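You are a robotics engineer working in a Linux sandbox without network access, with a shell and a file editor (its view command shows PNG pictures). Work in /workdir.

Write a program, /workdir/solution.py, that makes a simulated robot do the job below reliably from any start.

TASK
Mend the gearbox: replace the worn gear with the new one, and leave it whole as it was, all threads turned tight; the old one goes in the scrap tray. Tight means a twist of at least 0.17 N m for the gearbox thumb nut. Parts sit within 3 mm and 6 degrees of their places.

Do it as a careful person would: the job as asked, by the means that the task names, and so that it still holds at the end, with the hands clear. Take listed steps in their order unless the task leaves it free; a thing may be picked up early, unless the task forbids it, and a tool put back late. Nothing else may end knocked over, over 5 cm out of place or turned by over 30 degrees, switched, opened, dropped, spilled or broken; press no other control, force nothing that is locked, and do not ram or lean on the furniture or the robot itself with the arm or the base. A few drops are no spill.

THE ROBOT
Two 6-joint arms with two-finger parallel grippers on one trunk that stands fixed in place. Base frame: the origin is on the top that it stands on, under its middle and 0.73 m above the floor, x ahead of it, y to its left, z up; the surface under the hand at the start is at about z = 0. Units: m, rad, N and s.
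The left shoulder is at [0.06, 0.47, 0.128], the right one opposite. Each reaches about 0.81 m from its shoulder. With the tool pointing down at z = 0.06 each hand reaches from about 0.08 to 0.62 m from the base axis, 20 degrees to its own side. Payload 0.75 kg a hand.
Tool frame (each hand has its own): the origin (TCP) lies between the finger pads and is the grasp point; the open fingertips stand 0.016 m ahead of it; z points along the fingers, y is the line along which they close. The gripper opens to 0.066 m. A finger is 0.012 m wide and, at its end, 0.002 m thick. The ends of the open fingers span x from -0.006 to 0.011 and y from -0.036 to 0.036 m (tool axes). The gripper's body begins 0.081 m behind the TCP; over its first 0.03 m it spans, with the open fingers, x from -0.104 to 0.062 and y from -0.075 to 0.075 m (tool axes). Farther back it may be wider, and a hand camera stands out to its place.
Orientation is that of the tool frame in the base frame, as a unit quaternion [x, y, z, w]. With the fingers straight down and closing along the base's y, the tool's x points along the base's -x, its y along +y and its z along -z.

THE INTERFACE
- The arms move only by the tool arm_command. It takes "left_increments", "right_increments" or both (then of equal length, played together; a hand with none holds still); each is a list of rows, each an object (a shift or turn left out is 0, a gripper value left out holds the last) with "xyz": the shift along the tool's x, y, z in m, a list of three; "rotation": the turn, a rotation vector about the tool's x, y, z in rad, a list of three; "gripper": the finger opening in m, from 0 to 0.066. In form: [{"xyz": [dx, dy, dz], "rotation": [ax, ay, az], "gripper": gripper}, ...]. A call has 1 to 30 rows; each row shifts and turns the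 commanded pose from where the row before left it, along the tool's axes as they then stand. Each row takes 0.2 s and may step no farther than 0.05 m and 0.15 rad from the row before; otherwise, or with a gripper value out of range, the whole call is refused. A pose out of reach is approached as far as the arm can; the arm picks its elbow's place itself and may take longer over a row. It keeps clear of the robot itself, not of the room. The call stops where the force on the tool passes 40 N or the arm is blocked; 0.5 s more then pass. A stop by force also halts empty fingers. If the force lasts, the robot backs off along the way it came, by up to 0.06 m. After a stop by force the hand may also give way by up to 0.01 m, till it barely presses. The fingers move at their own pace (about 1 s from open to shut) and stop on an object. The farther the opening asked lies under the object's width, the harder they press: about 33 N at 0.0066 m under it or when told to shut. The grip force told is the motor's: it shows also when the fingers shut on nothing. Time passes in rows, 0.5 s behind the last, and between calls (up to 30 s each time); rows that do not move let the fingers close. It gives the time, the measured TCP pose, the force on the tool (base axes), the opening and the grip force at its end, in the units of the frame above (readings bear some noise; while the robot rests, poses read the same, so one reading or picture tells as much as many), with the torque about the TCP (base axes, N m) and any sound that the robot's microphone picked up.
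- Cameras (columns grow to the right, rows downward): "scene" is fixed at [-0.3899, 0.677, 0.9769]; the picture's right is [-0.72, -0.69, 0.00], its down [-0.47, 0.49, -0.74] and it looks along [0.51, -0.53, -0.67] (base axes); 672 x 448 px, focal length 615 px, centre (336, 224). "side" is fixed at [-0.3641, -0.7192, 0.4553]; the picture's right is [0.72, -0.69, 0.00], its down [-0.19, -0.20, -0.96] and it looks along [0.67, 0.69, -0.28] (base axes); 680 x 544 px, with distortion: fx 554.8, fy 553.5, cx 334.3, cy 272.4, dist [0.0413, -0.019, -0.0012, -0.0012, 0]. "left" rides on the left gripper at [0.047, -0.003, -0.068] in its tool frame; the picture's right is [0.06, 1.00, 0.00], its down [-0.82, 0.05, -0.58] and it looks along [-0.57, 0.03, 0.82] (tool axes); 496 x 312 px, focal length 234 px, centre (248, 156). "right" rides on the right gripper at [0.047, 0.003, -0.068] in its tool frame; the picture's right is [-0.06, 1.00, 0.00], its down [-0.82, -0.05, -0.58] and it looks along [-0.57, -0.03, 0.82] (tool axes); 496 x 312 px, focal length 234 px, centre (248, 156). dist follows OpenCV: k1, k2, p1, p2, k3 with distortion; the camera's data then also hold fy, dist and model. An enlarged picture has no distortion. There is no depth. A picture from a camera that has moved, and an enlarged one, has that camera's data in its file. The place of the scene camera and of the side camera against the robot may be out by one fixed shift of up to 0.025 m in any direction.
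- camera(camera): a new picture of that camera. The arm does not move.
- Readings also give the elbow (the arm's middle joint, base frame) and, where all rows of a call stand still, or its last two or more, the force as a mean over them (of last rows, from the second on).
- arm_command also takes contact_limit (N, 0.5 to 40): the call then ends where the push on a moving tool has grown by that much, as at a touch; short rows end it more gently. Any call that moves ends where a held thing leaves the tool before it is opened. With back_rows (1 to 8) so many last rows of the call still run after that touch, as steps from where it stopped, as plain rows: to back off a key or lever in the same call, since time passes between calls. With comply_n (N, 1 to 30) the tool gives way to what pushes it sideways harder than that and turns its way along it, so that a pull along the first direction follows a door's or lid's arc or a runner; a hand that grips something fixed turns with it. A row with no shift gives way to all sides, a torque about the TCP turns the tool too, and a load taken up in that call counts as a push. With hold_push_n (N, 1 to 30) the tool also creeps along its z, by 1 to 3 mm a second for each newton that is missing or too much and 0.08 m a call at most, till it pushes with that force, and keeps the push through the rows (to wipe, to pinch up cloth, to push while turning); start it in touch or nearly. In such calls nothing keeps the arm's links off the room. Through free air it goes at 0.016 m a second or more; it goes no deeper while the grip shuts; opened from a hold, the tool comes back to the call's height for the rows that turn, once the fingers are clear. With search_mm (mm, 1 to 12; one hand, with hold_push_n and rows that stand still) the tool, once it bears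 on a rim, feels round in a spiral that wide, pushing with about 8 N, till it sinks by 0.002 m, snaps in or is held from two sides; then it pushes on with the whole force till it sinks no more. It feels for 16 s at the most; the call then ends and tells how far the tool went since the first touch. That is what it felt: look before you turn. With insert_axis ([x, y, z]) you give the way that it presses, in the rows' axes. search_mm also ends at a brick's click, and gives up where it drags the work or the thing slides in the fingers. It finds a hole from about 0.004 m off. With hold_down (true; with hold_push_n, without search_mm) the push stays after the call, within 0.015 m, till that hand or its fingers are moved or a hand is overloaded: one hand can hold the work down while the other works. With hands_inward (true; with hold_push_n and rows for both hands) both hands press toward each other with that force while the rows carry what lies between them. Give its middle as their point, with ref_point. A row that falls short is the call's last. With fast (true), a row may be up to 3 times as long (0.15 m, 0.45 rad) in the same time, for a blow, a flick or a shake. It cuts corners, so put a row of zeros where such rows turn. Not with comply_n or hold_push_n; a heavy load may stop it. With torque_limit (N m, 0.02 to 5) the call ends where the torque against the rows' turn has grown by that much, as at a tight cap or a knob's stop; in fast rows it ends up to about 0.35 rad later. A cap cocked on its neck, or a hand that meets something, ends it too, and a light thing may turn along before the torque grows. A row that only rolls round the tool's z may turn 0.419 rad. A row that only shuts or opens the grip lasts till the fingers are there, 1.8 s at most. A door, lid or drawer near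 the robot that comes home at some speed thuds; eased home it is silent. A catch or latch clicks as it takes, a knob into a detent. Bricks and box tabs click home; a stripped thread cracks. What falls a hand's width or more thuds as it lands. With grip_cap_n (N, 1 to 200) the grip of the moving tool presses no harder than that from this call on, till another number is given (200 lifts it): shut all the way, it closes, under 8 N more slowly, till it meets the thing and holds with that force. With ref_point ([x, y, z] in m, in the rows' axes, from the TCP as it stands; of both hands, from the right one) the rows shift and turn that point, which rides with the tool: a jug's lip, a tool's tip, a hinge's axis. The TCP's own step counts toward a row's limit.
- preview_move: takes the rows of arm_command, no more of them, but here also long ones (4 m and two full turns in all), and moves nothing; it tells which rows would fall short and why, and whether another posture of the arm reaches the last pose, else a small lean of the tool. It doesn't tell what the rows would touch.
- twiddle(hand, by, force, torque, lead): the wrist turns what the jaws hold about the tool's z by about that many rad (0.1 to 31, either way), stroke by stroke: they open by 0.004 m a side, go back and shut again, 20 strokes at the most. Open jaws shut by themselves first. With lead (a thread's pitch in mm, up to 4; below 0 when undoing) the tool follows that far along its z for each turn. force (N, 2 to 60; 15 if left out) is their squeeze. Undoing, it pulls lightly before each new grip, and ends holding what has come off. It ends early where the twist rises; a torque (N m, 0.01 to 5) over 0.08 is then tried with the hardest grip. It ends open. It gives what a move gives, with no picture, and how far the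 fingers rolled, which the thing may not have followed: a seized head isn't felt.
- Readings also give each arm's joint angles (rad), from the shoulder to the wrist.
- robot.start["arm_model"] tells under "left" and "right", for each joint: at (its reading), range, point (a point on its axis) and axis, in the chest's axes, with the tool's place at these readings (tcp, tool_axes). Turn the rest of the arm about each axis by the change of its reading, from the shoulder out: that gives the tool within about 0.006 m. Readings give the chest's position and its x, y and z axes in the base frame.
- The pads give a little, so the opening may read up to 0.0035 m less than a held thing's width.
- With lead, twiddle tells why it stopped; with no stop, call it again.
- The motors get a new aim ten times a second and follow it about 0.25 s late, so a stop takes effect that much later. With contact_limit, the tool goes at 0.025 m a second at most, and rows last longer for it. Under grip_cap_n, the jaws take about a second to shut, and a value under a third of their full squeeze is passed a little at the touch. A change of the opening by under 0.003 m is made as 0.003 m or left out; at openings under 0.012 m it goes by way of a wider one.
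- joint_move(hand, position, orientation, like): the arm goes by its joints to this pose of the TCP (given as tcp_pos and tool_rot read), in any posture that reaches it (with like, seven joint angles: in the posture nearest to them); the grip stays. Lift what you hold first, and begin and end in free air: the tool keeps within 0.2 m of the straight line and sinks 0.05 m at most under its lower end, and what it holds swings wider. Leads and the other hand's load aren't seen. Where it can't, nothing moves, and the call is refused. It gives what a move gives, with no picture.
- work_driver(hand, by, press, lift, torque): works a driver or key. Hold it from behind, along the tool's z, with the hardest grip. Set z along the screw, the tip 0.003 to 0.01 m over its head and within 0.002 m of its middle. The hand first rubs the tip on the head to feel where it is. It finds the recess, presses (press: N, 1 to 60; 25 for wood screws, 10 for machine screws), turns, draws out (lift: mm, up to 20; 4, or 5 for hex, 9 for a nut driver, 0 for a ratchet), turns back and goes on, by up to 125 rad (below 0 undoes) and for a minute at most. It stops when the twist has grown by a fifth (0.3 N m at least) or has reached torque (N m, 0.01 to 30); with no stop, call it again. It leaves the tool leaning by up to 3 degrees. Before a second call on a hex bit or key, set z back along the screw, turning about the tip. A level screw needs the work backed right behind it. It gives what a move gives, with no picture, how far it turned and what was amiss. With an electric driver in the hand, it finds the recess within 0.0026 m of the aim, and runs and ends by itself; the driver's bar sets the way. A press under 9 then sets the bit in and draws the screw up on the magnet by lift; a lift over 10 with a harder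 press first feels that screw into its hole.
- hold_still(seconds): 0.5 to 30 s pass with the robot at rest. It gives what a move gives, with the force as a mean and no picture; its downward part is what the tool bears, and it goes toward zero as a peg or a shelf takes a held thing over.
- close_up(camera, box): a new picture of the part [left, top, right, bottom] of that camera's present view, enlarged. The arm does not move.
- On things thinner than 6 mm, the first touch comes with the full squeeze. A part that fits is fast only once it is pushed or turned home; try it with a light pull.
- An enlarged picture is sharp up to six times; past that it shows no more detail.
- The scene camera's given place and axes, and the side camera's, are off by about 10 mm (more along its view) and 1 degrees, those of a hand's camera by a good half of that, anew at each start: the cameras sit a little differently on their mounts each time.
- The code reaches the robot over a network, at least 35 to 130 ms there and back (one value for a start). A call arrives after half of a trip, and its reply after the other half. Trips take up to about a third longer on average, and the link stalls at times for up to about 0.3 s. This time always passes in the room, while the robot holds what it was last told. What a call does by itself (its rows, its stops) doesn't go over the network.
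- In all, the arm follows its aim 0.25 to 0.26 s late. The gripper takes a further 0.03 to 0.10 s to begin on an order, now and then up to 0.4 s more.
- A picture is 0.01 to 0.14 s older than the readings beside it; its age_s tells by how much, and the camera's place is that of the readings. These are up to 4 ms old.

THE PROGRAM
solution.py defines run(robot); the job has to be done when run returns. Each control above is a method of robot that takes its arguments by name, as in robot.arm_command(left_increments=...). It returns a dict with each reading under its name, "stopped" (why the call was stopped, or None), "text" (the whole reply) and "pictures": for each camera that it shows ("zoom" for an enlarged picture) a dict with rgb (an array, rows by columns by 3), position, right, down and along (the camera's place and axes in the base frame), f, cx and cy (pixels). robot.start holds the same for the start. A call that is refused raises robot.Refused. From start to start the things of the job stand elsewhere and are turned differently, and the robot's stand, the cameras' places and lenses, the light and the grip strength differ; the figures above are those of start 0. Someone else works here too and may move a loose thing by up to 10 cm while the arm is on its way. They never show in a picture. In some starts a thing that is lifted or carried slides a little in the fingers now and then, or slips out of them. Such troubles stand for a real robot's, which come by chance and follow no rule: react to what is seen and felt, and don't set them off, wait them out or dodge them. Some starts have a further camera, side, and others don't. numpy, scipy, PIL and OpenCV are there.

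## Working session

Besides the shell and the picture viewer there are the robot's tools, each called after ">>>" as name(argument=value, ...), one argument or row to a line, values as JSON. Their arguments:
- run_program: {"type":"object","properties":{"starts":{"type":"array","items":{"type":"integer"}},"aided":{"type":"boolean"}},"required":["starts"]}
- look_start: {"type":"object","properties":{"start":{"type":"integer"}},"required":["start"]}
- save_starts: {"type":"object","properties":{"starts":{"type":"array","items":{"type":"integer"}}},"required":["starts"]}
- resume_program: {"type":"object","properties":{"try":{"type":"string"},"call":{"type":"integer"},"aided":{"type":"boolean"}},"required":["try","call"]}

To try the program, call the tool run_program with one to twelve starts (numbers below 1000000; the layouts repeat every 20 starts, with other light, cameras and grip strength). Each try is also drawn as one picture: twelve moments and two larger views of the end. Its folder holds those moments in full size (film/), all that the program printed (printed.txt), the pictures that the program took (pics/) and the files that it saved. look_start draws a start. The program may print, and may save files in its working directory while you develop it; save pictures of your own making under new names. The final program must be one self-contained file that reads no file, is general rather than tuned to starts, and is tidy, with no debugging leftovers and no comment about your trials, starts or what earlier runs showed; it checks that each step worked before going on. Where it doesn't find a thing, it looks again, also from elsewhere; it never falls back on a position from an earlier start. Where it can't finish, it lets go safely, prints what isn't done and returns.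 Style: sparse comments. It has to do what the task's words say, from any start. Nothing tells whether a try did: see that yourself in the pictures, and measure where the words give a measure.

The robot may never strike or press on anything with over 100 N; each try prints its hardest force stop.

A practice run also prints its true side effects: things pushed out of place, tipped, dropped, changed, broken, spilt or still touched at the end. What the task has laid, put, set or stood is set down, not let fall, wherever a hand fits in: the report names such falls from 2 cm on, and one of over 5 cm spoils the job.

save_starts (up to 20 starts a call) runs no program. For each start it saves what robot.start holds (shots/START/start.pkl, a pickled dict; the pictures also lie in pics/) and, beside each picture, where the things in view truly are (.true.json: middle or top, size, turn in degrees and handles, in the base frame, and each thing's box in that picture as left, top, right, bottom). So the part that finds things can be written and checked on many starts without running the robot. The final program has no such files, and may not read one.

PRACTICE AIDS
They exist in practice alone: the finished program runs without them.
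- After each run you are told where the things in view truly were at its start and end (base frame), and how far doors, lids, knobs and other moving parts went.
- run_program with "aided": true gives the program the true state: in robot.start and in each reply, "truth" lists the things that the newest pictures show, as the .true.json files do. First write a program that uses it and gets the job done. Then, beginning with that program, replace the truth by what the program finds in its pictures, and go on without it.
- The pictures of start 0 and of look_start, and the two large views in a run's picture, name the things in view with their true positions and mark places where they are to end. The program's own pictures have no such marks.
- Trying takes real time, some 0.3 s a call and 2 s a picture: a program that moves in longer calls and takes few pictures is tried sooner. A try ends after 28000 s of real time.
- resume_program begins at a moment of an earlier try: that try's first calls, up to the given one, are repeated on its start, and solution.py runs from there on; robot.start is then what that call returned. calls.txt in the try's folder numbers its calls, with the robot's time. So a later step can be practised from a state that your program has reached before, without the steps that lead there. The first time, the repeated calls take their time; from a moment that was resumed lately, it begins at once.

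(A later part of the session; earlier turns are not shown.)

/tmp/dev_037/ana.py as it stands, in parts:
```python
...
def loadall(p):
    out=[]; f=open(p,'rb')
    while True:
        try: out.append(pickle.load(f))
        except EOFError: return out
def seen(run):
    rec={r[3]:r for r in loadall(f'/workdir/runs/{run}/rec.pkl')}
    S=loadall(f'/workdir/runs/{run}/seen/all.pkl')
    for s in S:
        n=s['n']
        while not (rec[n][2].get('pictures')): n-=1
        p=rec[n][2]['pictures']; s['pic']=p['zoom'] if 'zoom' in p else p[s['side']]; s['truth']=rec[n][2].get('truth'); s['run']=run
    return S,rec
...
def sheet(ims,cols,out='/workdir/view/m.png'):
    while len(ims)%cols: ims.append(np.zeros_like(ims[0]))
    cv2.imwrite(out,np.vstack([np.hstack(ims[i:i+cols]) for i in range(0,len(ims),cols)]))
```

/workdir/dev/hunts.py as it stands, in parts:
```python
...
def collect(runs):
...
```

```bash
cd /workdir; grep -v '^    ' runs/041_start241/log.txt | awk '/^DROP/{n++} {a[NR]=$0; if(/^DROP/) last=NR} END{for(i=last;i<last+46;i++) print a[i]}' | cut -c1-210; python3 - <<'E'
import sys; sys.path.insert(0,'dev')
from ana import *
ims=[]
for run in ('041_start247','041_start249'):
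    S,rec=seen(run)
    L=[s for s in S]
    import re
    t={'041_start247':550,'041_start249':249}[run]
    ns=[n for n,r in rec.items() if r[2].get('pictures') and r[2]['clock']>t and any(k in r[2]['pictures'] for k in('left','right'))][:3]
    for n in ns:
        p=rec[n][2]['pictures']; k='left' if 'left' in p else 'right'
        ims.append(cv2.resize(p[k]['rgb'][:,:,::-1],None,fx=1.25,fy=1.25))
sheet(ims,3)
E
```

```text
DROP bridge 885.3 [  7.  -2. 110.] roll 46 G [ 0.217 -0.02 ] [([0.287, -0.023, 0.031], 169, -85.0)]
TROUBLE 885.3 dropped on purpose
 look 565 r 889.6 0.59 225 surprise [ 1.9  0.9 -1.1  0.1  0.3  0. ] at [  0.2 -17.8 138.6] G [217.1 -20.3   0.3] m [ 0.8  0.1 -0.1  0.3]
 see  565_bridge r 889.6 0.07 14 col 0.12 moved [-36.7   0.    0.7  -0.   -1.2  -0. ] at [216.8  16.3  72.7] tilt 1.2 [([0.287, -0.023, 0.031], 169)]
 see  565_bridge r 889.6 0.10 20 col 0.12 moved [-35.9  -1.3   0.1  -1.5   1.7   0.2] at [218.1  15.5  78.3] tilt 2.3 [([0.287, -0.023, 0.031], 169)]
 see  565_bridge r 889.6 0.07 16 col 0.21 moved [-34.9  -0.6   0.9  -1.    3.8   0.3] at [217.4  14.6  82.5] tilt 3.9 [([0.287, -0.023, 0.031], 169)]
 see  565_bridge r 889.6 0.07 14 col 0.31 moved [-35.1  -0.2   0.2  -0.4   2.3  -0. ] at [217.   14.7  88.2] tilt 2.3 [([0.287, -0.023, 0.031], 169)]
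candidates bridge [([0.253, -0.007, 0.083], 1.13), ([0.302, 0.021, 0.009], 1.08), ([0.26, -0.042, 0.07], 1.07)]
 look 568 r 896.8 0.54 299 surprise [ 0.4  0.2  1.  -0.3 -0.   0.1] at [ -8.9 -90.8 180.7] G [217.  -20.4   0.4] m [ 0.8  0.1 -0.1  0.3]
candidates bridge [([0.267, -0.035, 0.056], 1.69), ([0.288, -0.028, 0.009], 1.5), ([0.26, -0.056, 0.07], 1.45)]
 see  568_bridge r 896.8 0.49 136 col 1.00 moved [-2.9 -0.7  7.  -6.6  4.1  0.2] at [268.8 -32.7  49. ] tilt 7.8 [([0.287, -0.023, 0.031], 169)]
HOLES 10 60
 see  568_bridge r 896.8 0.66 182 col 1.00 moved [ -3.1   1.7  -4.4  10.2 -13.3  -3.2] at [287.6 -24.5  13.4] tilt 16.7 [([0.287, -0.023, 0.031], 169)]
HOLES 9 60
 see  568_bridge r 896.8 0.54 149 col 0.92 moved [-14.4  -0.8  15.8 -10.    3.   -1.1] at [266.6 -43.2  54.2] tilt 10.4 [([0.287, -0.023, 0.031], 169)]
HOLES 23 60
 see  570_bridge r 904.4 0.38 87 col 0.88 moved [ -6.7 -15.3  12.   -4.4  -3.3  -4.6] at [279.2 -35.8  39.7] tilt 15.6 [([0.287, -0.023, 0.031], 169)]
 see  573_bridge r 908.4 0.45 125 col 0.93 moved [-36.8  -2.8  14.9  -6.3  -5.   -0.7] at [276.6   3.7  36.2] tilt 23.1 [([0.287, -0.023, 0.031], 169)]
GRIP bridge 913.8 0.0281 [ 0.7  0.2  1.  -9.6 -6.3 -2.5]
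 look 580 r 918.0 0.88 61 surprise [-0.7  0.3 -0.   0.1 -0.   0.2] at [  1.7 -23.8 117.2] G [217.  -20.4   0.3] m [ 0.8  0.1 -0.1  0.3]
 see  580_bridge r 918.0 0.41 63 col 0.88 moved [-1.8 -1.2  2.   0.4 -0.6  1.3] at [218.8 -20.3 100.3] tilt 0.0 [([0.225, -0.052, 0.105], 159)]
HOLD bridge [-1.8 -1.2  6.1] 11.8
 see  582_bridge r 922.0 0.21 32 col 0.81 moved [ 1.9  0.5  2.7 -0.2  2.5 -0.4] at [ 314.7 -100.4   30.2] tilt 2.0 [([0.321, -0.13, 0.037], 159)]
 see  583_bridge r 922.0 0.28 45 col 0.77 moved [-3.8  0.8  5.1  0.6 -1.4 -0. ] at [314.2 -94.3  29.2] tilt 1.9 [([0.321, -0.13, 0.038], 159)]
 see  585_bridge r 924.4 0.33 51 col 0.74 moved [ 0.1  0.2  0.2  0.  -0.  -0.4] at [317.8 -98.1   8.4] tilt 0.7 [([0.326, -0.133, 0.018], 159)]
LAY bridge 924.4 [ 0.317 -0.1    0.009] short 0.4 [-2.  -1.6 -1. ]
 see  588_bridge r 927.2 0.41 66 col 0.65 moved [ 4.5  0.  -1.5 -0.1  0.1 -0.1] at [ 317.9 -102.7    9. ] tilt 0.5 [([0.325, -0.133, 0.013], 180)]
TROUBLE 927.2 the bridge slid in the fingers
 see  592_bridge r 932.8 0.44 73 col 0.66 moved [ 0.2  0.3 -0.2  0.  -0.  -0.2] at [ 317.6 -103.     9.2] tilt 0.0 [([0.325, -0.133, 0.013], 180)]
 see  594_bridge r 935.1 0.46 76 col 0.66 moved [-0.   0.1 -0.2  0.1 -0.  -0. ] at [ 317.5 -103.     9.4] tilt 0.1 [([0.325, -0.133, 0.013], 180)]
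GRIP bridge 938.9 0.0273 [-0.1  0.6 -0.2  3.7  5.4 -0.1]
 look 600 r 943.5 0.85 62 surprise [ 0.4  0.5  0.  -0.  -0.  -0.1] at [ -0.3 -17.7 120.4] G [217.  -20.5   0.2] m [ 0.8  0.1 -0.1  0.3]
 see  600_bridge r 943.5 0.54 80 col 0.75 moved [ 0.2 -0.1 -0.1  0.   0.  -0.1] at [217.2 -20.4 105. ] tilt 0.3 [([0.224, -0.051, 0.109], 180)]
HOLD bridge [ 0.2 -0.1 -0.1] 0.4
 look 602 r 945.3 0.84 66 surprise [-0.2  0.3 -0.1 -0.  -0.1 -0.1] at [  1.3 -19.6 106.7] G [217.  -20.5   0.2] m [ 0.8  0.1 -0.1  0.3]
 see  602_bridge r 945.3 0.56 84 col 0.73 moved [ 0.1 -0.   0.2 -0.   0.5  0. ] at [218.4 -22.5  91.1] tilt 0.7 [([0.226, -0.053, 0.095], 180)]
ENTER bridge 10.6 [ 0.9  3.3 -0.8]
 look 610 r 955.1 0.83 63 surprise [-0.4  0.6 -0.  -0.2 -0.2 -0. ] at [  1.6 -17.6  98.9] G [217.  -20.5   0.2] m [ 0.8  0.1 -0.1  0.3]
 see  610_bridge r 955.1 0.43 65 col 0.62 moved [ 0.2 -0.   0.6  0.   3.3  0.1] at [218.8 -20.2  83.3] tilt 2.3 [([0.226, -0.051, 0.088], 176)]
SEAT bridge [ 1.8  0.3 10.3] 2.3 [ 0.2 -0.3  8.2]
 look 613 r 958.3 0.89 61 surprise [-0.3  0.1  0.   0.  -0.1  0.1] at [ -3.2 -19.1 124. ] G [217.  -20.5   0.2] m [ 0.8  0.1 -0.1  0.3]
 see  613_bridge r 958.3 0.52 78 col 0.75 moved [ 0.3 -0.   1.   0.   1.9  0. ] at [214.  -21.3 108.1] tilt 1.8 [([0.221, -0.052, 0.113], 178)]
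HOLD bridge [ 0.8 -0.1  1.7] 5.4
 look 615 r 960.2 0.89 65 surprise [ 0.2  0.3 -0.2 -0.1  0.1 -0.1] at [ -0.3 -18.6 111.2] G [217.2 -20.6   0.2] m [ 0.8  0.1 -0.1  0.3]
 see  615_bridge r 960.2 0.55 83 col 0.75 moved [-0.  0.  0.  0.  0.  0.] at [217.1 -20.4  95.8] tilt 0.4 [([0.224, -0.051, 0.099], 180)]
ENTER bridge 10.9 [-0.3 -0.2 -1.3]Traceback (most recent call last):
  File "<stdin>", line 9, in <module>
KeyError: 'clock'
```

View /workdir/view/m.png

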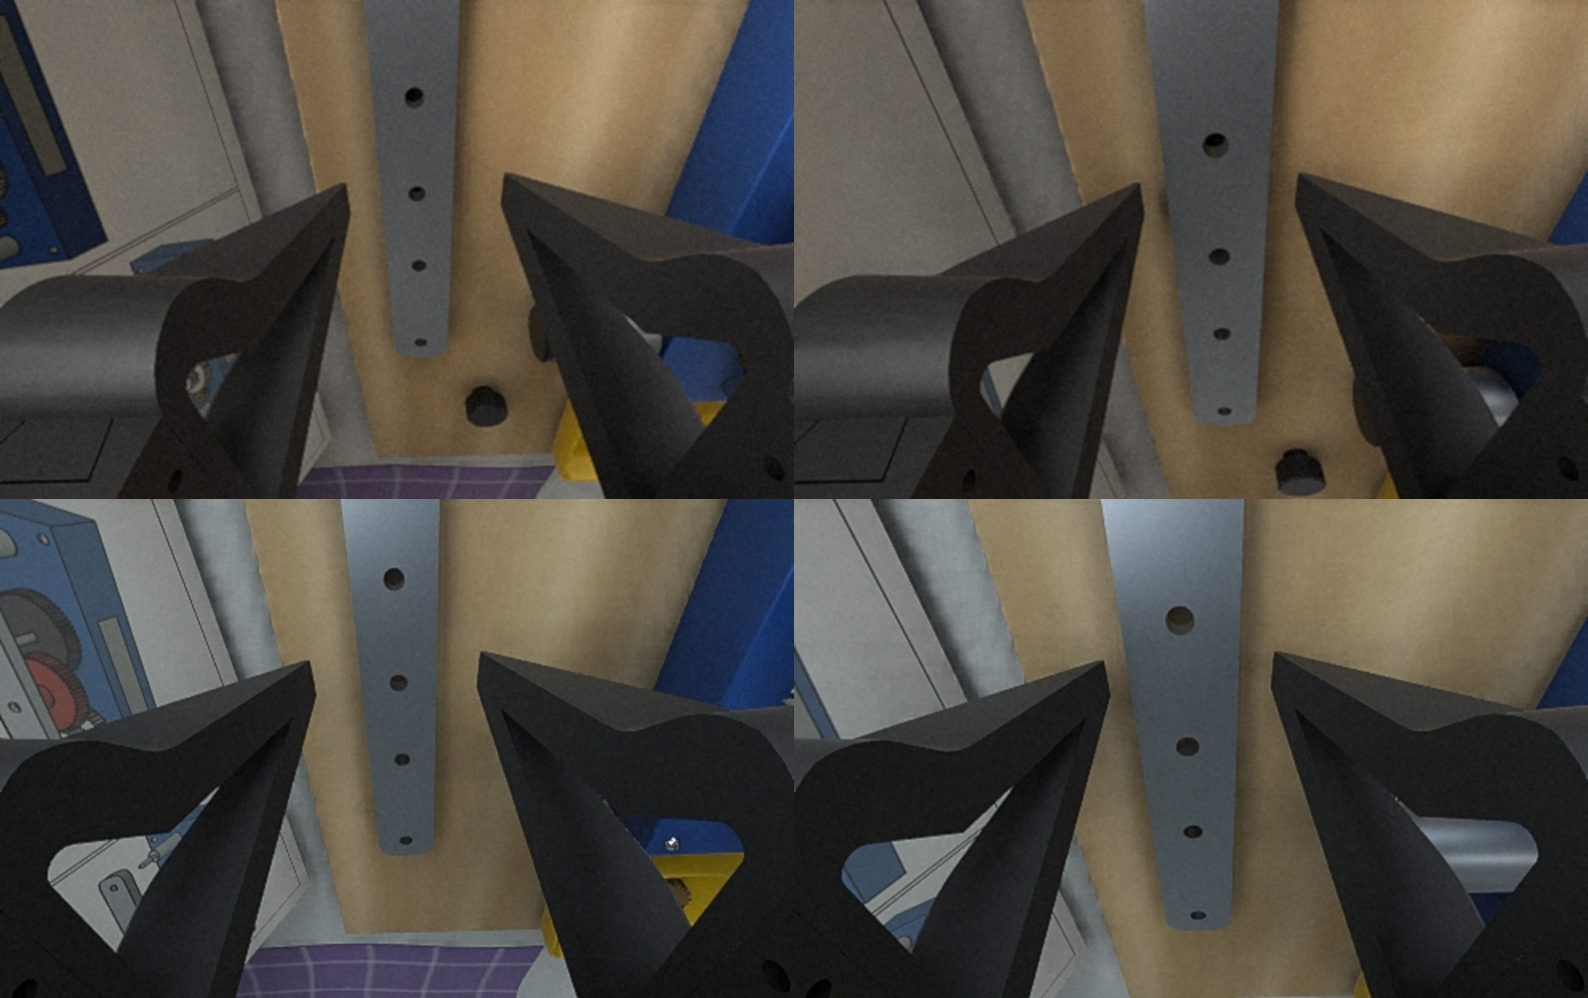

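```bash
cd /workdir; grep -v '^    ' runs/041_start247/log.txt | awk '{a[NR]=$0; if(/^DROP/) last=NR} END{for(i=last;i<last+22;i++) print a[i]}' | cut -c1-190 | grep -v 'see  3[23]._bridge r 5.... 0.[01]'; python3 - <<'E'
import sys; sys.path.insert(0,'dev')
from ana import *
ims=[]
for run,t in (('041_start247',550),('041_start249',249)):
    rec=loadall(f'/workdir/runs/{run}/rec.pkl'); clock=0; got=0
    for r in rec:
        clock=r[2].get('clock',clock); p=r[2].get('pictures') or {}
        if clock>t and got<3 and ('left' in p or 'right' in p):
            k='left' if 'left' in p else 'right'; got+=1
            ims.append(cv2.resize(p[k]['rgb'][:,:,::-1],None,fx=1.1,fy=1.1))
sheet(ims,3)
E
```

```text
DROP bridge 550.3 [ 14.  -3. 115.] roll 29 G [ 0.179 -0.114] [([0.228, -0.126, 0.038], 145, -80.0)]
TROUBLE 550.3 dropped on purpose
 look 334 r 554.0 0.50 186 surprise [ 0.6 -0.5 -0.4  0.4  0.5  0. ] at [  0.6 -17.  139.1] G [ 178.9 -114.     0.8] m [0.9 0.1 0.2 0.1]
candidates bridge [([0.218, 0.152, 0.009], 0.91), ([0.197, 0.151, 0.009], 0.86), ([0.11, -0.109, 0.009], 0.76)]
 look 337 r 560.9 0.53 266 surprise [-0.  -0.   0.4 -0.1 -0.1 -0.2] at [ -11.1 -104.5  181.4] G [ 178.9 -113.9    0.8] m [0.9 0.1 0.2 0.1]
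candidates bridge [([0.236, -0.121, 0.009], 0.84), ([0.23, -0.163, 0.083], 0.8), ([0.229, -0.142, 0.056], 0.76)]
 see  337_bridge r 560.9 0.60 92 col 0.83 moved [-0.1 -8.9 15.3 10.8 -3.2  0.8] at [ 243.9 -116.7   -6.2] tilt 11.3 [([0.228, -0.126, 0.038], 145)]
HOLES 0 36
 see  337_bridge r 560.9 0.48 59 col 0.83 moved [-1.1  0.9 -3.3  9.9  4.3  1.7] at [ 228.3 -162.7   86.3] tilt 10.8 [([0.228, -0.126, 0.038], 145)]
HOLES 1 23
 see  337_bridge r 560.9 0.49 67 col 0.99 moved [-2.8 -3.5 -4.5 10.2  1.8  1.4] at [ 231.  -138.1   60.5] tilt 10.3 [([0.228, -0.126, 0.038], 145)]
HOLES 5 24
 see  337_bridge r 560.9 0.47 71 col 0.85 moved [ 1.4 -4.3 12.2 14.3  2.4  5.3] at [ 240.4 -119.4    4.3] tilt 19.1 [([0.228, -0.126, 0.038], 145)]
HOLES 0 36
 see  337_bridge r 560.9 0.51 75 col 0.94 moved [ 2.9  0.8 -0.2  0.5  0.5  0.1] at [ 227.3 -136.    75.4] tilt 15.4 [([0.228, -0.126, 0.038], 145)]
HOLES 2 24
 see  337_bridge r 560.9 0.50 68 col 0.99 moved [ 1.7 -0.3 -5.3  7.6  3.7  1.5] at [ 231.3 -137.5   59. ] tilt 11.1 [([0.228, -0.126, 0.038], 145)]
HOLES 4 24
```

View /workdir/view/m.png

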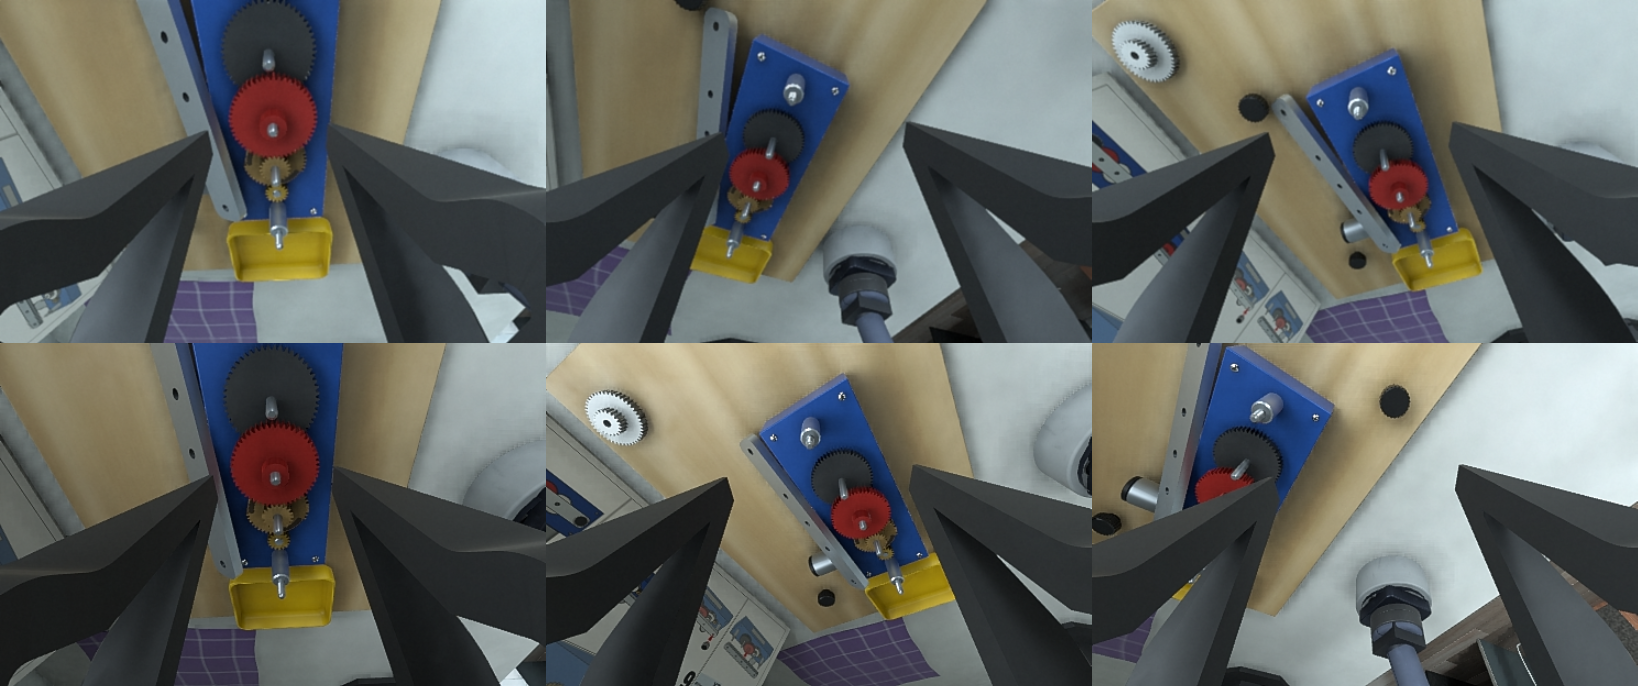

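```bash
cd /workdir; cat dev/devlog.py; cat dev/resume_edge.py; cat dev/hunts.py dev/hunt_eval.py dev/hunt_sum.py; ls /tmp/hunts.pkl
```

```text
"""Dev only: log, overlays, checkpoints."""
import numpy as np, os, pickle, time, cv2
np.set_printoptions(precision=4,suppress=True,linewidth=200)
FILE='log.txt'; COUNT=[0]; U=np.array([1e-3]*3+[np.pi/180]*3); T0=time.time()
def note(*a):
    open(FILE,'a').write(' '.join(str(x) for x in a)+'\n')
def truth_of(job,name):
    return [(o['centre'],o.get('tilt')) for o in getattr(job.robot,'truth',[]) if o['name'].endswith(name) and 'centre' in o]
def show(job,kind,view,fit,prior,part=None,colour=None):
    from vis import visible,gap,apply,inv
    from arm import miss
    arm=job.arm; COUNT[0]+=1
    shape=job.gearbox() if part is None else part.exact
    im=cv2.resize(view.rgb[:,:,::-1],None,fx=1.5,fy=1.5,interpolation=cv2.INTER_CUBIC); im=(255*(im/255.)**.7).astype(np.uint8)
    for X,c in((prior,(255,0,255)),(fit.X,(0,255,0))):
        E=visible(view,X,shape,arm.cover())
        for u in (view.project(apply(X,E[:,:3]))+.5)*1.5-.5: cv2.circle(im,tuple(np.round(u*8).astype(int)),7 if X is fit.X else 4,c,-1,cv2.LINE_AA,3)
    name='%03d_%s'%(job.robot.n,kind if part is None else part.name.split()[0])
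    cv2.putText(im,name+' %.2f'%fit.share,(4,im.shape[0]-8),0,.6,(0,255,255),2)
    os.makedirs('seen',exist_ok=True); cv2.imwrite('seen/%s.jpg'%name,im)
    pickle.dump(dict(n=job.robot.n,kind=kind,part=part and part.name,prior=prior,X=fit.X,eye=arm.eye(),mount=arm.mount,fingers=arm.fingers,width=arm.width,held=job.held is part,case=job.survey.case,side=arm.side),open('seen/all.pkl','ab'))
    if part is None:
        s=miss(arm.here(),job.survey.case@inv(fit.X)@arm.mount)
        note(' look',name[:3],arm.side[0],arm.clock,'%.2f'%fit.share,int(fit.hits),'surprise',np.round(s/U,1),'at',np.round((inv(job.survey.case)@arm.here())[:3,3]*1e3,1),'G',np.round(miss(np.eye(4),job.survey.case)[[0,1,5]]/U[[0,1,5]],1),'m',np.round(gap(arm.fingers,arm.mount)/U,1)[[0,1,3,4]])
    else:
        T=arm.eye()@fit.X
        note(' see ',name,arm.side[0],arm.clock,'%.2f'%fit.share,int(fit.hits),'col %.2f'%colour,'moved',np.round(miss(arm.here()@arm.mount.T@np.eye(4) if 0 else inv(arm.mount)@prior,inv(arm.mount)@fit.X)/U,1),'at',np.round(T[:3,3]*1e3,1),'tilt %.1f'%np.degrees(np.arccos(np.clip(T[2,2],-1,1))),truth_of(job,part.name))
class Rec:
    def __init__(s,robot,base=0):
        s._r=robot; s.start=robot.start; s.Refused=robot.Refused; s.n=base; s._f=open('rec.pkl','wb'); pickle.dump(('start',{},robot.start,None),s._f); s.tag=None; s.truth=robot.start.get('truth') or []
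    def __getattr__(s,n):
        if n.startswith('__'): raise AttributeError(n)
        f=getattr(s._r,n)
        def g(**k):
            r=f(**k); s.n+=1; pickle.dump((n,k,r,s.n),s._f); s._f.flush()
            if r.get('truth'): s.truth=r['truth']
            return r
        return g
def checkpoint(job,index,name=''):
    r=job.robot; job.robot=None
    for a in job.arms: a.robot=None
    pickle.dump((job,r.n),open('cp_%s.pkl'%index,'wb'))
    job.robot=r
    for a in job.arms: a.robot=r
    note('=== STEP',index,name,'call',r.n,'clock',max(a.clock for a in job.arms),'real %.0f'%(time.time()-T0))
def restore(robot,path):
    job,n=pickle.load(open(path,'rb'))
    job.robot=Rec(robot,n)
    for a in job.arms: a.robot=job.robot
    return job
import sys,traceback; sys.path.insert(0,'/workdir/dev')
from drops import *
def begin(robot):
    job=restore(robot,'/workdir/runs/037_start238/cp_8.pkl'); job.robot.n=235
    a=job.arm=job.arms[1]; a.take(robot.start); a.aim=a.q.copy(); a.friction.rest[:]=0; a.friction.doubt(.004+PLAY); a.parked=False
    b=job.bridge; b.lost=b.fallen=True; b.pose=raised(b.pose,.1); job.recover()
    return job
def restand(job,dx,dy,yaw):
    """Moves the standing bridge to a place in the gearbox's frame."""
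    e=bridge_on_edge(); a=job.arm; T=pose((.3262,-.153,BOARD))@spin(4*DEG)
    job.travel(raised(job.hand_on(a,e,T),.045),.03)
    T=job.see(e,T,spread(3,5,3,1,1,1.5),enough=.5); T=pose((T[0,3],-.152,BOARD))@spin(np.arctan2(T[1,0],T[0,0]))
    H=raised(job.hand_on(a,e,T),-.002); a.move(H,pace=.01); a.settle(H,PADS,side=.8*MM,lean=1*DEG); a.grip(0); note('RESTAND grip',a.width)
    hold=inv(a.here())@T; G=job.survey.case@pose((dx,dy,BOARD))@spin(yaw*DEG)
    a.move(raised(a.here(),.05),pace=.01); a.move(raised(G,.05)@inv(hold),pace=.015); a.settle(raised(G,.05)@inv(hold),PADS,side=.7*MM); a.move(raised(G,-.002)@inv(hold),pace=.006,free=False)
    a.grip(.014); a.move(raised(a.here(),.06),pace=.008); a.grip(.043)
    job.bridge.pose=raised(G,.1)@pose((.02,.02,0)); note('RESTOOD',truth(job,'bridge')); print('stands',truth(job,'bridge'))
def trial(robot,place=None):
    job=begin(robot)
    try:
        if place: restand(job,*place)
        job.attempt(job.fit,(job.bridge,))
    except Exception: print(traceback.format_exc()[-300:])
    print(truth(job,'bridge'))
"""Offline: the search for a fallen bridge on recorded lookout pictures."""
import sys,glob,re,time; sys.path.insert(0,'/workdir/dev')
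import devlog; devlog.FILE='/tmp/hunts.log'
from ana import *
import job as JM
class FakeArm:
    def __init__(s,rec,real): s.r=rec; s.lens=real.lens; s.shoulder=real.shoulder
    def eye(s): return s.r['eye']
    def cover(s): return finger_cover(s.r['fingers'],s.r['width'])
def collect(runs):
    out=[]
    for run in runs:
        try: S,rec=seen(run)
        except Exception as e: continue
        cps=[]
        for p in glob.glob(f'/workdir/runs/{run}/cp_*.pkl'):
            try: cps.append(pickle.load(open(p,'rb')))
            except Exception: pass
        for s in S:
            hand=s['eye']@s['mount']
            if s['kind']!='look' or abs(hand[2,3]-.18)>.008 or s['truth'] is None: continue
            before=[c for c in cps if c[1]<=s['n']]
            if not before: continue
            job=max(before,key=lambda c:c[1])[0]
            tr=None
            for k in list(range(s['n'],s['n']-12,-1)):
                t=[o for o in (rec.get(k,(0,0,{}))[2].get('truth') or []) if 'bridge' in o['name']]
                if t: tr=t[0]; break
            if tr is None or (tr['centre'][2]>.07 and job.bridge.mounted and run[:3]!='027'): continue
            s['job']=job; s['true']=tr; out.append(s)
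    return out
def prepare(s):
    job=s['job']; job.arm=FakeArm(s,job.arms[s['side']=='right']); job.survey.case=s['case']; job.held=None
    b=job.bridge=job.parts[2]=bridge(); b.mounted,b.lost,b.fallen=False,True,True
    return job,b,View(s['pic'])
def truth_pose(s,sign=1):
    o=s['true']; return pose(o['centre'])@spin((o['yaw']+90)*DEG)@pose(R=turn([0,sign*o['tilt']*DEG,0]))@pose((0,0,-.004))
if __name__=='__main__':
    runs=[p.split('/')[-1] for b in ('027','029','031','035','036','037') for p in sorted(glob.glob('/workdir/runs/%s_*'%b))]
    D=collect(runs); pickle.dump(D,open('/tmp/hunts.pkl','wb')); print(len(D))
    import collections; print(collections.Counter((s['run'],s['true']['tilt']) for s in D))
import sys; sys.path.insert(0,'/workdir/dev')
from hunts import *
D=pickle.load(open('/tmp/hunts.pkl','rb'))
part_i,parts=int(sys.argv[1]),int(sys.argv[2]); sel=sys.argv[3:]
out=[]
for i,s in enumerate(D):
    if i%parts!=part_i or (sel and not any(x in s['run'] for x in sel)): continue
    job,b,view=prepare(s); eye=s['eye']; t=time.time(); fits=[]
    JM.show=lambda j,k,v,fit,X,p,c:fits.append((fit,c))
    C=job.candidates(b,view,eye,job.arm.cover()); t1=time.time()-t
    for T in C: job.see(b,T,job.doubt_of(b,T,eye,10),view,.4)
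    Tt=truth_pose(s); P=apply(inv(eye)@Tt,patch(0,0,-.09,.09,.004,1,10)); vis=(view.inside(view.project(P))&~job.cover(b)(P)).mean()
    for T0,(f,c) in zip(C,fits):
        T=eye@f.X; E=visible(view,f.X,b.solids[1:],job.cover(b)); h=0
        if len(E):
            uv,n,J=view.draw(f.X,E); Dd,W=view.candidates(uv,n,2); h=(W*np.exp(-.5*(Dd/.7)**2)).max(1).sum()
        mid=apply(T,UP*.004); e=apply(inv(Tt),mid)-UP*.004
        out.append(dict(i=i,run=s['run'],n=s['n'],share=f.share,hits=f.hits,col=c,holes=h,count=len(E),err=e,tilt=tilt(T)/DEG,ttilt=s['true']['tilt'],facing=facing(f.X),vis=vis,T=T,T0=T0.copy()))
        if sel: print(s['run'],s['n'],'vis %.1f'%vis,'t %.1f'%t1,'start tilt %3.0f'%(tilt(T0)/DEG),'share %.2f holes %.0f/%d col %.2f facing %.2f tilt %3.0f'%(f.share,h,len(E),c,facing(f.X),tilt(T)/DEG),np.round(e*1e3),np.round(mid,3))
    import resource; devlog.note('mem',i,resource.getrusage(resource.RUSAGE_SELF).ru_maxrss//1000)
    if not C: out.append(dict(i=i,run=s['run'],n=s['n'],share=0,hits=0,col=0,holes=0,count=0,err=np.ones(3),tilt=0,ttilt=s['true']['tilt'],facing=0,vis=vis,T=None,T0=None))
pickle.dump(out,open('/tmp/he_%d.pkl'%part_i,'wb'))
import pickle,numpy as np,collections
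np.set_printoptions(precision=3,suppress=True,linewidth=200)
R=pickle.load(open('/tmp/he_0.pkl','rb'))+pickle.load(open('/tmp/he_1.pkl','rb'))
ok=[r for r in R if r['share']>.4 and r['col']>.2 and r['facing']>.35 and r['T'][2,3]>-.009]
real=lambda r:np.hypot(r['err'][0],r['err'][2])<.02 and abs(r['err'][1])<.014
slid=lambda r:np.hypot(r['err'][0],r['err'][2])<.03 and not real(r) and abs(r['err'][1])<.15
for name,G in(('real',[r for r in ok if real(r)]),('slid',[r for r in ok if slid(r)]),('ghost',[r for r in ok if not real(r) and not slid(r)])):
    print(name,len(G),'views',len({r['i'] for r in G}),'hole share',np.percentile([r['holes']/max(r['count'],1) for r in G],[0,5,25,50,75,95,100]),'holes',np.percentile([r['holes'] for r in G],[0,5,25,50,75,95,100]))
V=collections.defaultdict(list)
for r in R: V[r['i']].append(r)
for hs,hn in((0,0),(.25,10),(.3,12),(.33,14),(.4,15)):
  for mode in('first','best'):
    c=collections.Counter()
    for i,L in V.items():
        A=[r for r in L if any(r is o for o in ok) and r['holes']>=hs*r['count'] and r['holes']>=hn]
        r=None if not A else A[0] if mode=='first' else max(A,key=lambda r:r['hits'])
        c[('vis' if L[0]['vis']>.75 else 'part' if L[0]['vis']>.25 else 'hid',None if r is None else 'real' if real(r) else 'slid' if slid(r) else 'ghost')]+=1
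    print(hs,hn,mode,sorted(c.items(),key=str))
/tmp/hunts.pkl
```

```bash
cd /workdir; sed -n '/^def visible/,$p' dev/vis.py
```

```text
def visible(view, X, shape, cover):
    """A shape's edge samples in the picture. cover(P) tells which points of the camera's frame other things hide."""
    E = outline(shape, inv(X)[:3, 3])
    P = apply(X, E[:, :3])
    keep = (P[:, 2] > 0.02) & view.inside(view.project(P))
    if cover is not None:
        keep[keep] = ~cover(P[keep])
    return E[keep]


def search(view, X, shape, cov, cover=None, keep=4):
    """Likely poses near X, found by drawing ever narrower random guesses."""
    rng = np.random.default_rng(0)
    E = visible(view, X, shape, cover)
    if len(E) < 10:
        return [X]
    E = E[::max(1, len(E) // 250)]
    _, n, J = view.draw(X, E)
    root = np.linalg.cholesky(cov)
    width = np.sqrt(((J @ root) ** 2).sum(1).mean())
    pool = rng.normal(size=(4000, 6)) * 1.2
    for k in range(5):
        blur = float(np.clip(np.round(width / 3 / 1.7 ** k), 1, 8))
        x = pool @ root.T
        P = np.einsum("kij,nj->kni", turn(x[:, 3:]), E[:, :3]) + x[:, None, :3]
        score = view.agreement(view.project(apply(X, P)), n, blur).mean(1) - 0.004 * (pool ** 2).sum(1)
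        best = pool[np.argsort(-score)[:40]]
        pool = np.vstack([best, np.repeat(best, 30, 0) + rng.normal(size=(1200, 6)) * 0.3 / 1.5 ** k])
    found = []
    for b in best:
        if all(np.abs(J @ root @ (b - o)).mean() > 1 for o in found):
            found.append(b)
    return [X @ step(root @ b) for b in found[:keep]]


class Fit:
    def __init__(self, X, cov, hits, count):
        self.X, self.cov, self.hits, self.count, self.share = X, cov, hits, count, hits / max(count, 1)


def refine(view, shape, cover, X, prior, cov):
    """Fits a thing's pose in the camera frame to the picture's edges."""
    weight = np.linalg.inv(cov)
    for width in (3, 2, 1.2, 0.8):
        E = visible(view, X, shape, cover)
        if not len(E):
            return Fit(prior, cov, 0, 0)
        uv, n, J = view.draw(X, E)
        D, W = view.candidates(uv, n, int(2.5 * width) + 1)
        x, off = np.zeros(6), gap(X, prior)
        trust = 0.5 / width ** 2
        for _ in range(6):
            p = W * np.exp(-0.5 * ((D - (J @ x)[:, None]) / width) ** 2)
            p /= p.sum(1, keepdims=True) + 0.2
            H = trust * (J * p.sum(1)[:, None]).T @ J + weight
            x = np.linalg.solve(H, trust * J.T @ (p * D).sum(1) + weight @ off)
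        X = X @ step(x)
    hits = (W * np.exp(-0.5 * ((D - (J @ x)[:, None]) / 0.7) ** 2)).max(1).sum()
    return Fit(X, np.linalg.inv(H), hits, len(J))


def locate(view, shape, prior, cov, cover=None, rough=None, twists=(0,)):
    weight = np.linalg.inv(cov)
    guesses = [prior] + search(view, prior, rough or shape, cov, cover)
    fits = [refine(view, shape, cover, X @ spin(a), prior, cov) for X in guesses for a in twists]
    return max(fits, key=lambda f: f.hits - gap(prior, f.X) @ weight @ gap(prior, f.X))


def facing(X):
    """How squarely a thing's top faces the camera."""
    return -(X[..., :3, 2] * X[..., :3, 3]).sum(-1) / np.linalg.norm(X[..., :3, 3], axis=-1)


def colouring(view, X, patches):
    """How well the (colour, points, weight) patches of a thing match the picture, for each of many poses."""
    score = 0
    for name, points, weight in patches:
        uv = view.project(points @ X[:, :3, :3].swapaxes(1, 2) + X[:, None, :3, 3])
        score = score + weight * (view.sample(view.tint(name), uv) * view.inside(uv, 0)).mean(1)
    return score


def rate(view, X, patches, shape, blur):
    """How well a thing's colours and upper edges match the picture, for each of many poses."""
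    score = colouring(view, X, patches)
    if shape:
        E = outline(shape, np.array([0, 0, 1.0]))
        E = E[::max(1, len(E) // 60)]
        a, b = (view.project(P @ X[:, :3, :3].swapaxes(1, 2) + X[:, None, :3, 3])
                for P in (E[:, :3], E[:, :3] + MM * E[:, 3:]))
        n = (b - a)[..., ::-1] * [-1, 1] / (np.linalg.norm(b - a, axis=2)[..., None] + 1e-9)
        score = score + 1.5 * view.agreement(a, n, blur).mean(1)
    return score


def sweep(view, eye, places, patches, shape=None, blur=1, cover=None, keep=4):
    """Those of many places that match best, with their scores."""
    score = np.full(len(places), np.nan)
    for i in range(0, len(places), 8000):
        X = inv(eye) @ places[i:i + 8000]
        shown = (X[:, 2, 3] > 0.03) & view.inside(view.project(X[:, :3, 3]))
        if cover is not None:
            shown[shown] = ~cover(X[shown, :3, 3])
        if shown.any():
            score[i + np.flatnonzero(shown)] = rate(view, X[shown], patches, shape, blur)
    found, places, score = [], places[np.isfinite(score)], score[np.isfinite(score)]
    while len(found) < keep and len(score):
        i = np.argmax(score)
        found.append((places[i], score[i]))
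        others = apart(places[:, :3, 3], places[i, :3, 3]) > 0.02
        places, score = places[others], score[others]
    return found


def polish(view, eye, T, cov, patches, shape, blur):
    """The best match near T, leaning any way."""
    rng = np.random.default_rng(0)
    X = (inv(eye) @ T)[None]
    for k in range(6):
        x = rng.multivariate_normal(np.zeros(6), cov / 2 ** k, 3000)
        D = np.tile(np.eye(4), (len(x), 1, 1))
        D[:, :3, :3], D[:, :3, 3] = turn(x[:, 3:]), x[:, :3]
        X = np.vstack([X, X[rng.integers(len(X), size=len(x))] @ D])
        X = X[np.argsort((facing(X) < 0.3) - rate(view, X, patches, shape, blur))[:40]]
    return eye @ X[0]


def scatter(centre, radius, pitch, yaws=(0,)):
    """Upright poses on a level grid round a point."""
    g = np.arange(-radius, radius + pitch / 2, pitch)
    x, y = (a.ravel() for a in np.meshgrid(g, g))
    xy = np.c_[x, y][np.hypot(x, y) <= radius]
    T = np.repeat([spin(a) for a in yaws], len(xy), 0)
    T[:, :3, 3] = np.tile(level(xy, 0) + centre, (len(yaws), 1))
    return T


FINGER = np.array([[18.87, 17.78, -28], [9.58, 1.46, 14.49], [9.58, -0.08, 14.49],
                   [-0.37, -0.08, 14.49], [-12.19, 2.68, -24]]) * MM


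def finger_lines(width):
    return [(FINGER + [0, width / 2, 0]) * [1, side, 1] for side in (-1, 1)]


class Fingers(Ring):
    def __init__(self, width):
        self.samples = np.vstack([strokes(F[:-1], F[1:], 1.2 * MM) for F in finger_lines(width)])


def find_fingers(shots, told):
    """The tool's pose before its camera, and how well it fits, from a (view, opening) pair each for narrow and wide."""
    cov = moved(spread(6, 6, 11, .5, .5, .5), told)
    shots = [(view, [Fingers(width)]) for view, width in shots]
    guesses = [X for view, shape in shots for X in search(view, told, shape, cov, keep=6)]
    best = told, 0
    for X in guesses:
        narrow, wide = (refine(view, shape, None, X, told, cov) for view, shape in shots)
        share = (narrow.share + wide.share) / 2 - max(np.linalg.norm(gap(narrow.X, wide.X)[:3]) - 3 * MM, 0) / 0.02
        if share > best[1]:
            best = wide.X, share
    return best


def finger_cover(tool_in_camera, width):
    """Tells which points of the camera frame lie behind a finger or just beside it."""
    scale, half = 200, 260
    mask = np.zeros((2 * half, 2 * half), np.uint8)
    for side, F in zip((-1, 1), finger_lines(width)):
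        P = apply(tool_in_camera, F)
        uv = P[:, :2] / P[:, 2:]
        far = uv[4] + 3 * (uv[4] - uv[3])
        shoulder = uv[0] + 0.3 * (uv[0] - uv[1])
        polygon = np.vstack([uv, far, far + [3 * side, 0], shoulder + [3 * side, 0], shoulder])
        cv2.fillPoly(mask, [np.round(polygon * scale + half).astype(np.int32)], 1)
    mask[half + int(0.62 * scale):] = 1
    mask = cv2.dilate(mask, np.ones((5, 5), np.uint8))

    def cover(P):
        ij = np.clip(np.round(P[:, :2] / P[:, 2:] * scale + half), 0, 2 * half - 1).astype(int)
        return mask[ij[:, 1], ij[:, 0]] > 0
    return cover


def rounded(hx, hy, r, n=4):
    a = np.linspace(0, np.pi / 2, n)
    return np.vstack([np.c_[np.cos(a + k * np.pi / 2), np.sin(a + k * np.pi / 2)] * r + np.array(s) * [hx - r, hy - r]
                      for k, s in enumerate([(1, 1), (-1, 1), (-1, -1), (1, -1)])])


def oblong(x0, x1, y0, y1):
    return [(x0, y0), (x1, y0), (x1, y1), (x0, y1)]
```

```bash
cd /workdir; cat > dev/hunts41.py <<'E'
import sys; sys.path.insert(0,'/workdir/dev')
from hunts import *
import collections
D=[]
for p in sorted(glob.glob('/workdir/runs/041_*')):
    L=collect([p.split('/')[-1]]); c=collections.Counter(); 
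    for s in L:
        k=tuple(s['true']['centre']); c[k]+=1
        if c[k]<=4: D.append(s)
pickle.dump(D,open('/tmp/hunts41.pkl','wb')); print(len(D))
print(collections.Counter(min(s['true']['tilt'],180-s['true']['tilt']) for s in D))
E
timeout 500 python3 dev/hunts41.py; sed -n '/^class View/,/^def visible/p' dev/vis.py | head -210
```

```text
95
Counter({0: 53, 12: 11, 11: 9, 58: 4, 43: 4, 14: 3, 10: 2, 3: 2, 35: 2, 16: 2, 6: 1, 13: 1, 15: 1})
class View:
    """One picture, with its camera's data and its edges."""

    def __init__(self, picture):
        self.rgb = picture["rgb"]
        self.f = picture["f"]
        self.centre = np.array([picture["cx"], picture["cy"]]) - 0.5
        self.told = pose(picture["position"], Rotation.from_matrix(
            np.array([picture["right"], picture["down"], picture["along"]]).T).as_matrix())
        self.size = np.array(self.rgb.shape[1::-1])
        self.img = cv2.GaussianBlur(self.rgb.astype(np.float32), (0, 0), 0.7)
        gx = cv2.Sobel(self.img, cv2.CV_32F, 1, 0) / 8
        gy = cv2.Sobel(self.img, cv2.CV_32F, 0, 1) / 8
        xx, yy, xy = (gx * gx).sum(2), (gy * gy).sum(2), (gx * gy).sum(2)
        self.grain = max(float(np.sqrt(np.percentile(xx + yy, 40))), 0.5)
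        self.floor = 2 * self.grain + 0.04 * cv2.blur(self.img.mean(2), (7, 7))
        self.field = np.dstack([xx - yy, 2 * xy]) / (xx + yy + 4 * self.floor ** 2)[..., None]
        self.blurred, self.tints = {}, {}

    def project(self, P):
        return P[..., :2] / np.maximum(P[..., 2:], 1e-3) * self.f + self.centre

    def inside(self, uv, border=2):
        return ((uv > border) & (uv < self.size - 1 - border)).all(-1)

    def sample(self, image, uv):
        flat = uv.reshape(-1, uv.shape[-2], 2).astype(np.float32)
        out = cv2.remap(image, flat, None, cv2.INTER_LINEAR, borderMode=cv2.BORDER_REPLICATE)
        return out.reshape(uv.shape[:-1] + image.shape[2:])

    def draw(self, X, E):
        """Pixel, unit normal and the normal shift per pose step of each edge sample."""
        P, T = apply(X, E[:, :3]), E[:, 3:6] @ X[:3, :3].T
        z = np.maximum(P[:, 2:], 1e-3)
        t = T[:, :2] - P[:, :2] / z * T[:, 2:]
        n = np.c_[-t[:, 1], t[:, 0]] / np.maximum(np.linalg.norm(t, axis=1), 1e-9)[:, None]
        g = np.c_[n, -(n * P[:, :2] / z).sum(1)] * self.f / z @ X[:3, :3]
        return self.project(P), n, np.c_[g, np.cross(E[:, :3], g)]

    def agreement(self, uv, n, blur):
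        if blur not in self.blurred:
            self.blurred[blur] = cv2.GaussianBlur(self.field, (0, 0), blur) * np.float32(np.hypot(1, blur / 1.5))
        F = self.sample(self.blurred[blur], uv)
        nx, ny = n[..., 0], n[..., 1]
        return (F[..., 0] * (nx * nx - ny * ny) + F[..., 1] * 2 * nx * ny) * self.inside(uv, 0)

    def tint(self, name):
        """How well each pixel has the named colour, from 0 to 1."""
        if name not in self.tints:
            r, g, b = np.log(self.img + 8).transpose(2, 0, 1)
            shade = np.log(cv2.blur(self.img[..., 1], (101, 101)) + 8) - g
            grey = np.minimum(0.45 - (r - b), 0.45 - (b - r)) / 0.2
            value = {"blue": (b - r - 0.2) / 0.3, "red": (r - g - 0.5) / 0.3, "yellow": (g - b - 0.7) / 0.3,
                     "brown": 1 - grey, "grey": grey, "white": np.minimum(grey, (0.4 - shade) / 0.3),
                     "dark": (shade - 0.15) / 0.4, "black": np.minimum(grey + 0.5, (shade - 0.15) / 0.4)}[name]
            self.tints[name] = np.clip(value, 0, 1)
        return self.tints[name]

    def candidates(self, uv, n, reach):
        """Offsets along the normals at which edges lie, and how sure each one is."""
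        s = np.arange(-reach - 2, reach + 3)
        line = uv[:, None] + s[None, :, None] * n[:, None]
        t = np.c_[n[:, 1], -n[:, 0]][:, None]
        profile = sum(self.sample(self.img, line + k * t) for k in (-1, 0, 1)) / 3
        g = np.linalg.norm(profile[:, 2:] - profile[:, :-2], axis=2) / 2
        a, b, c = g[:, :-2], g[:, 1:-1], g[:, 2:]
        peak = (b >= a) & (b > c) & self.inside(line[:, 2:-2])
        where = s[2:-2] + np.clip(0.5 * (a - c) / np.minimum(a - 2 * b + c, -1e-6), -0.5, 0.5)
        sure = b ** 2 / (b ** 2 + self.sample(self.floor, line[:, 2:-2]) ** 2 * 2)
        aligned = np.clip(self.agreement(line[:, 2:-2].swapaxes(0, 1), n, 0.7).T * 2, 0, 1)
        return where, peak * sure * aligned


def visible(view, X, shape, cover):
```

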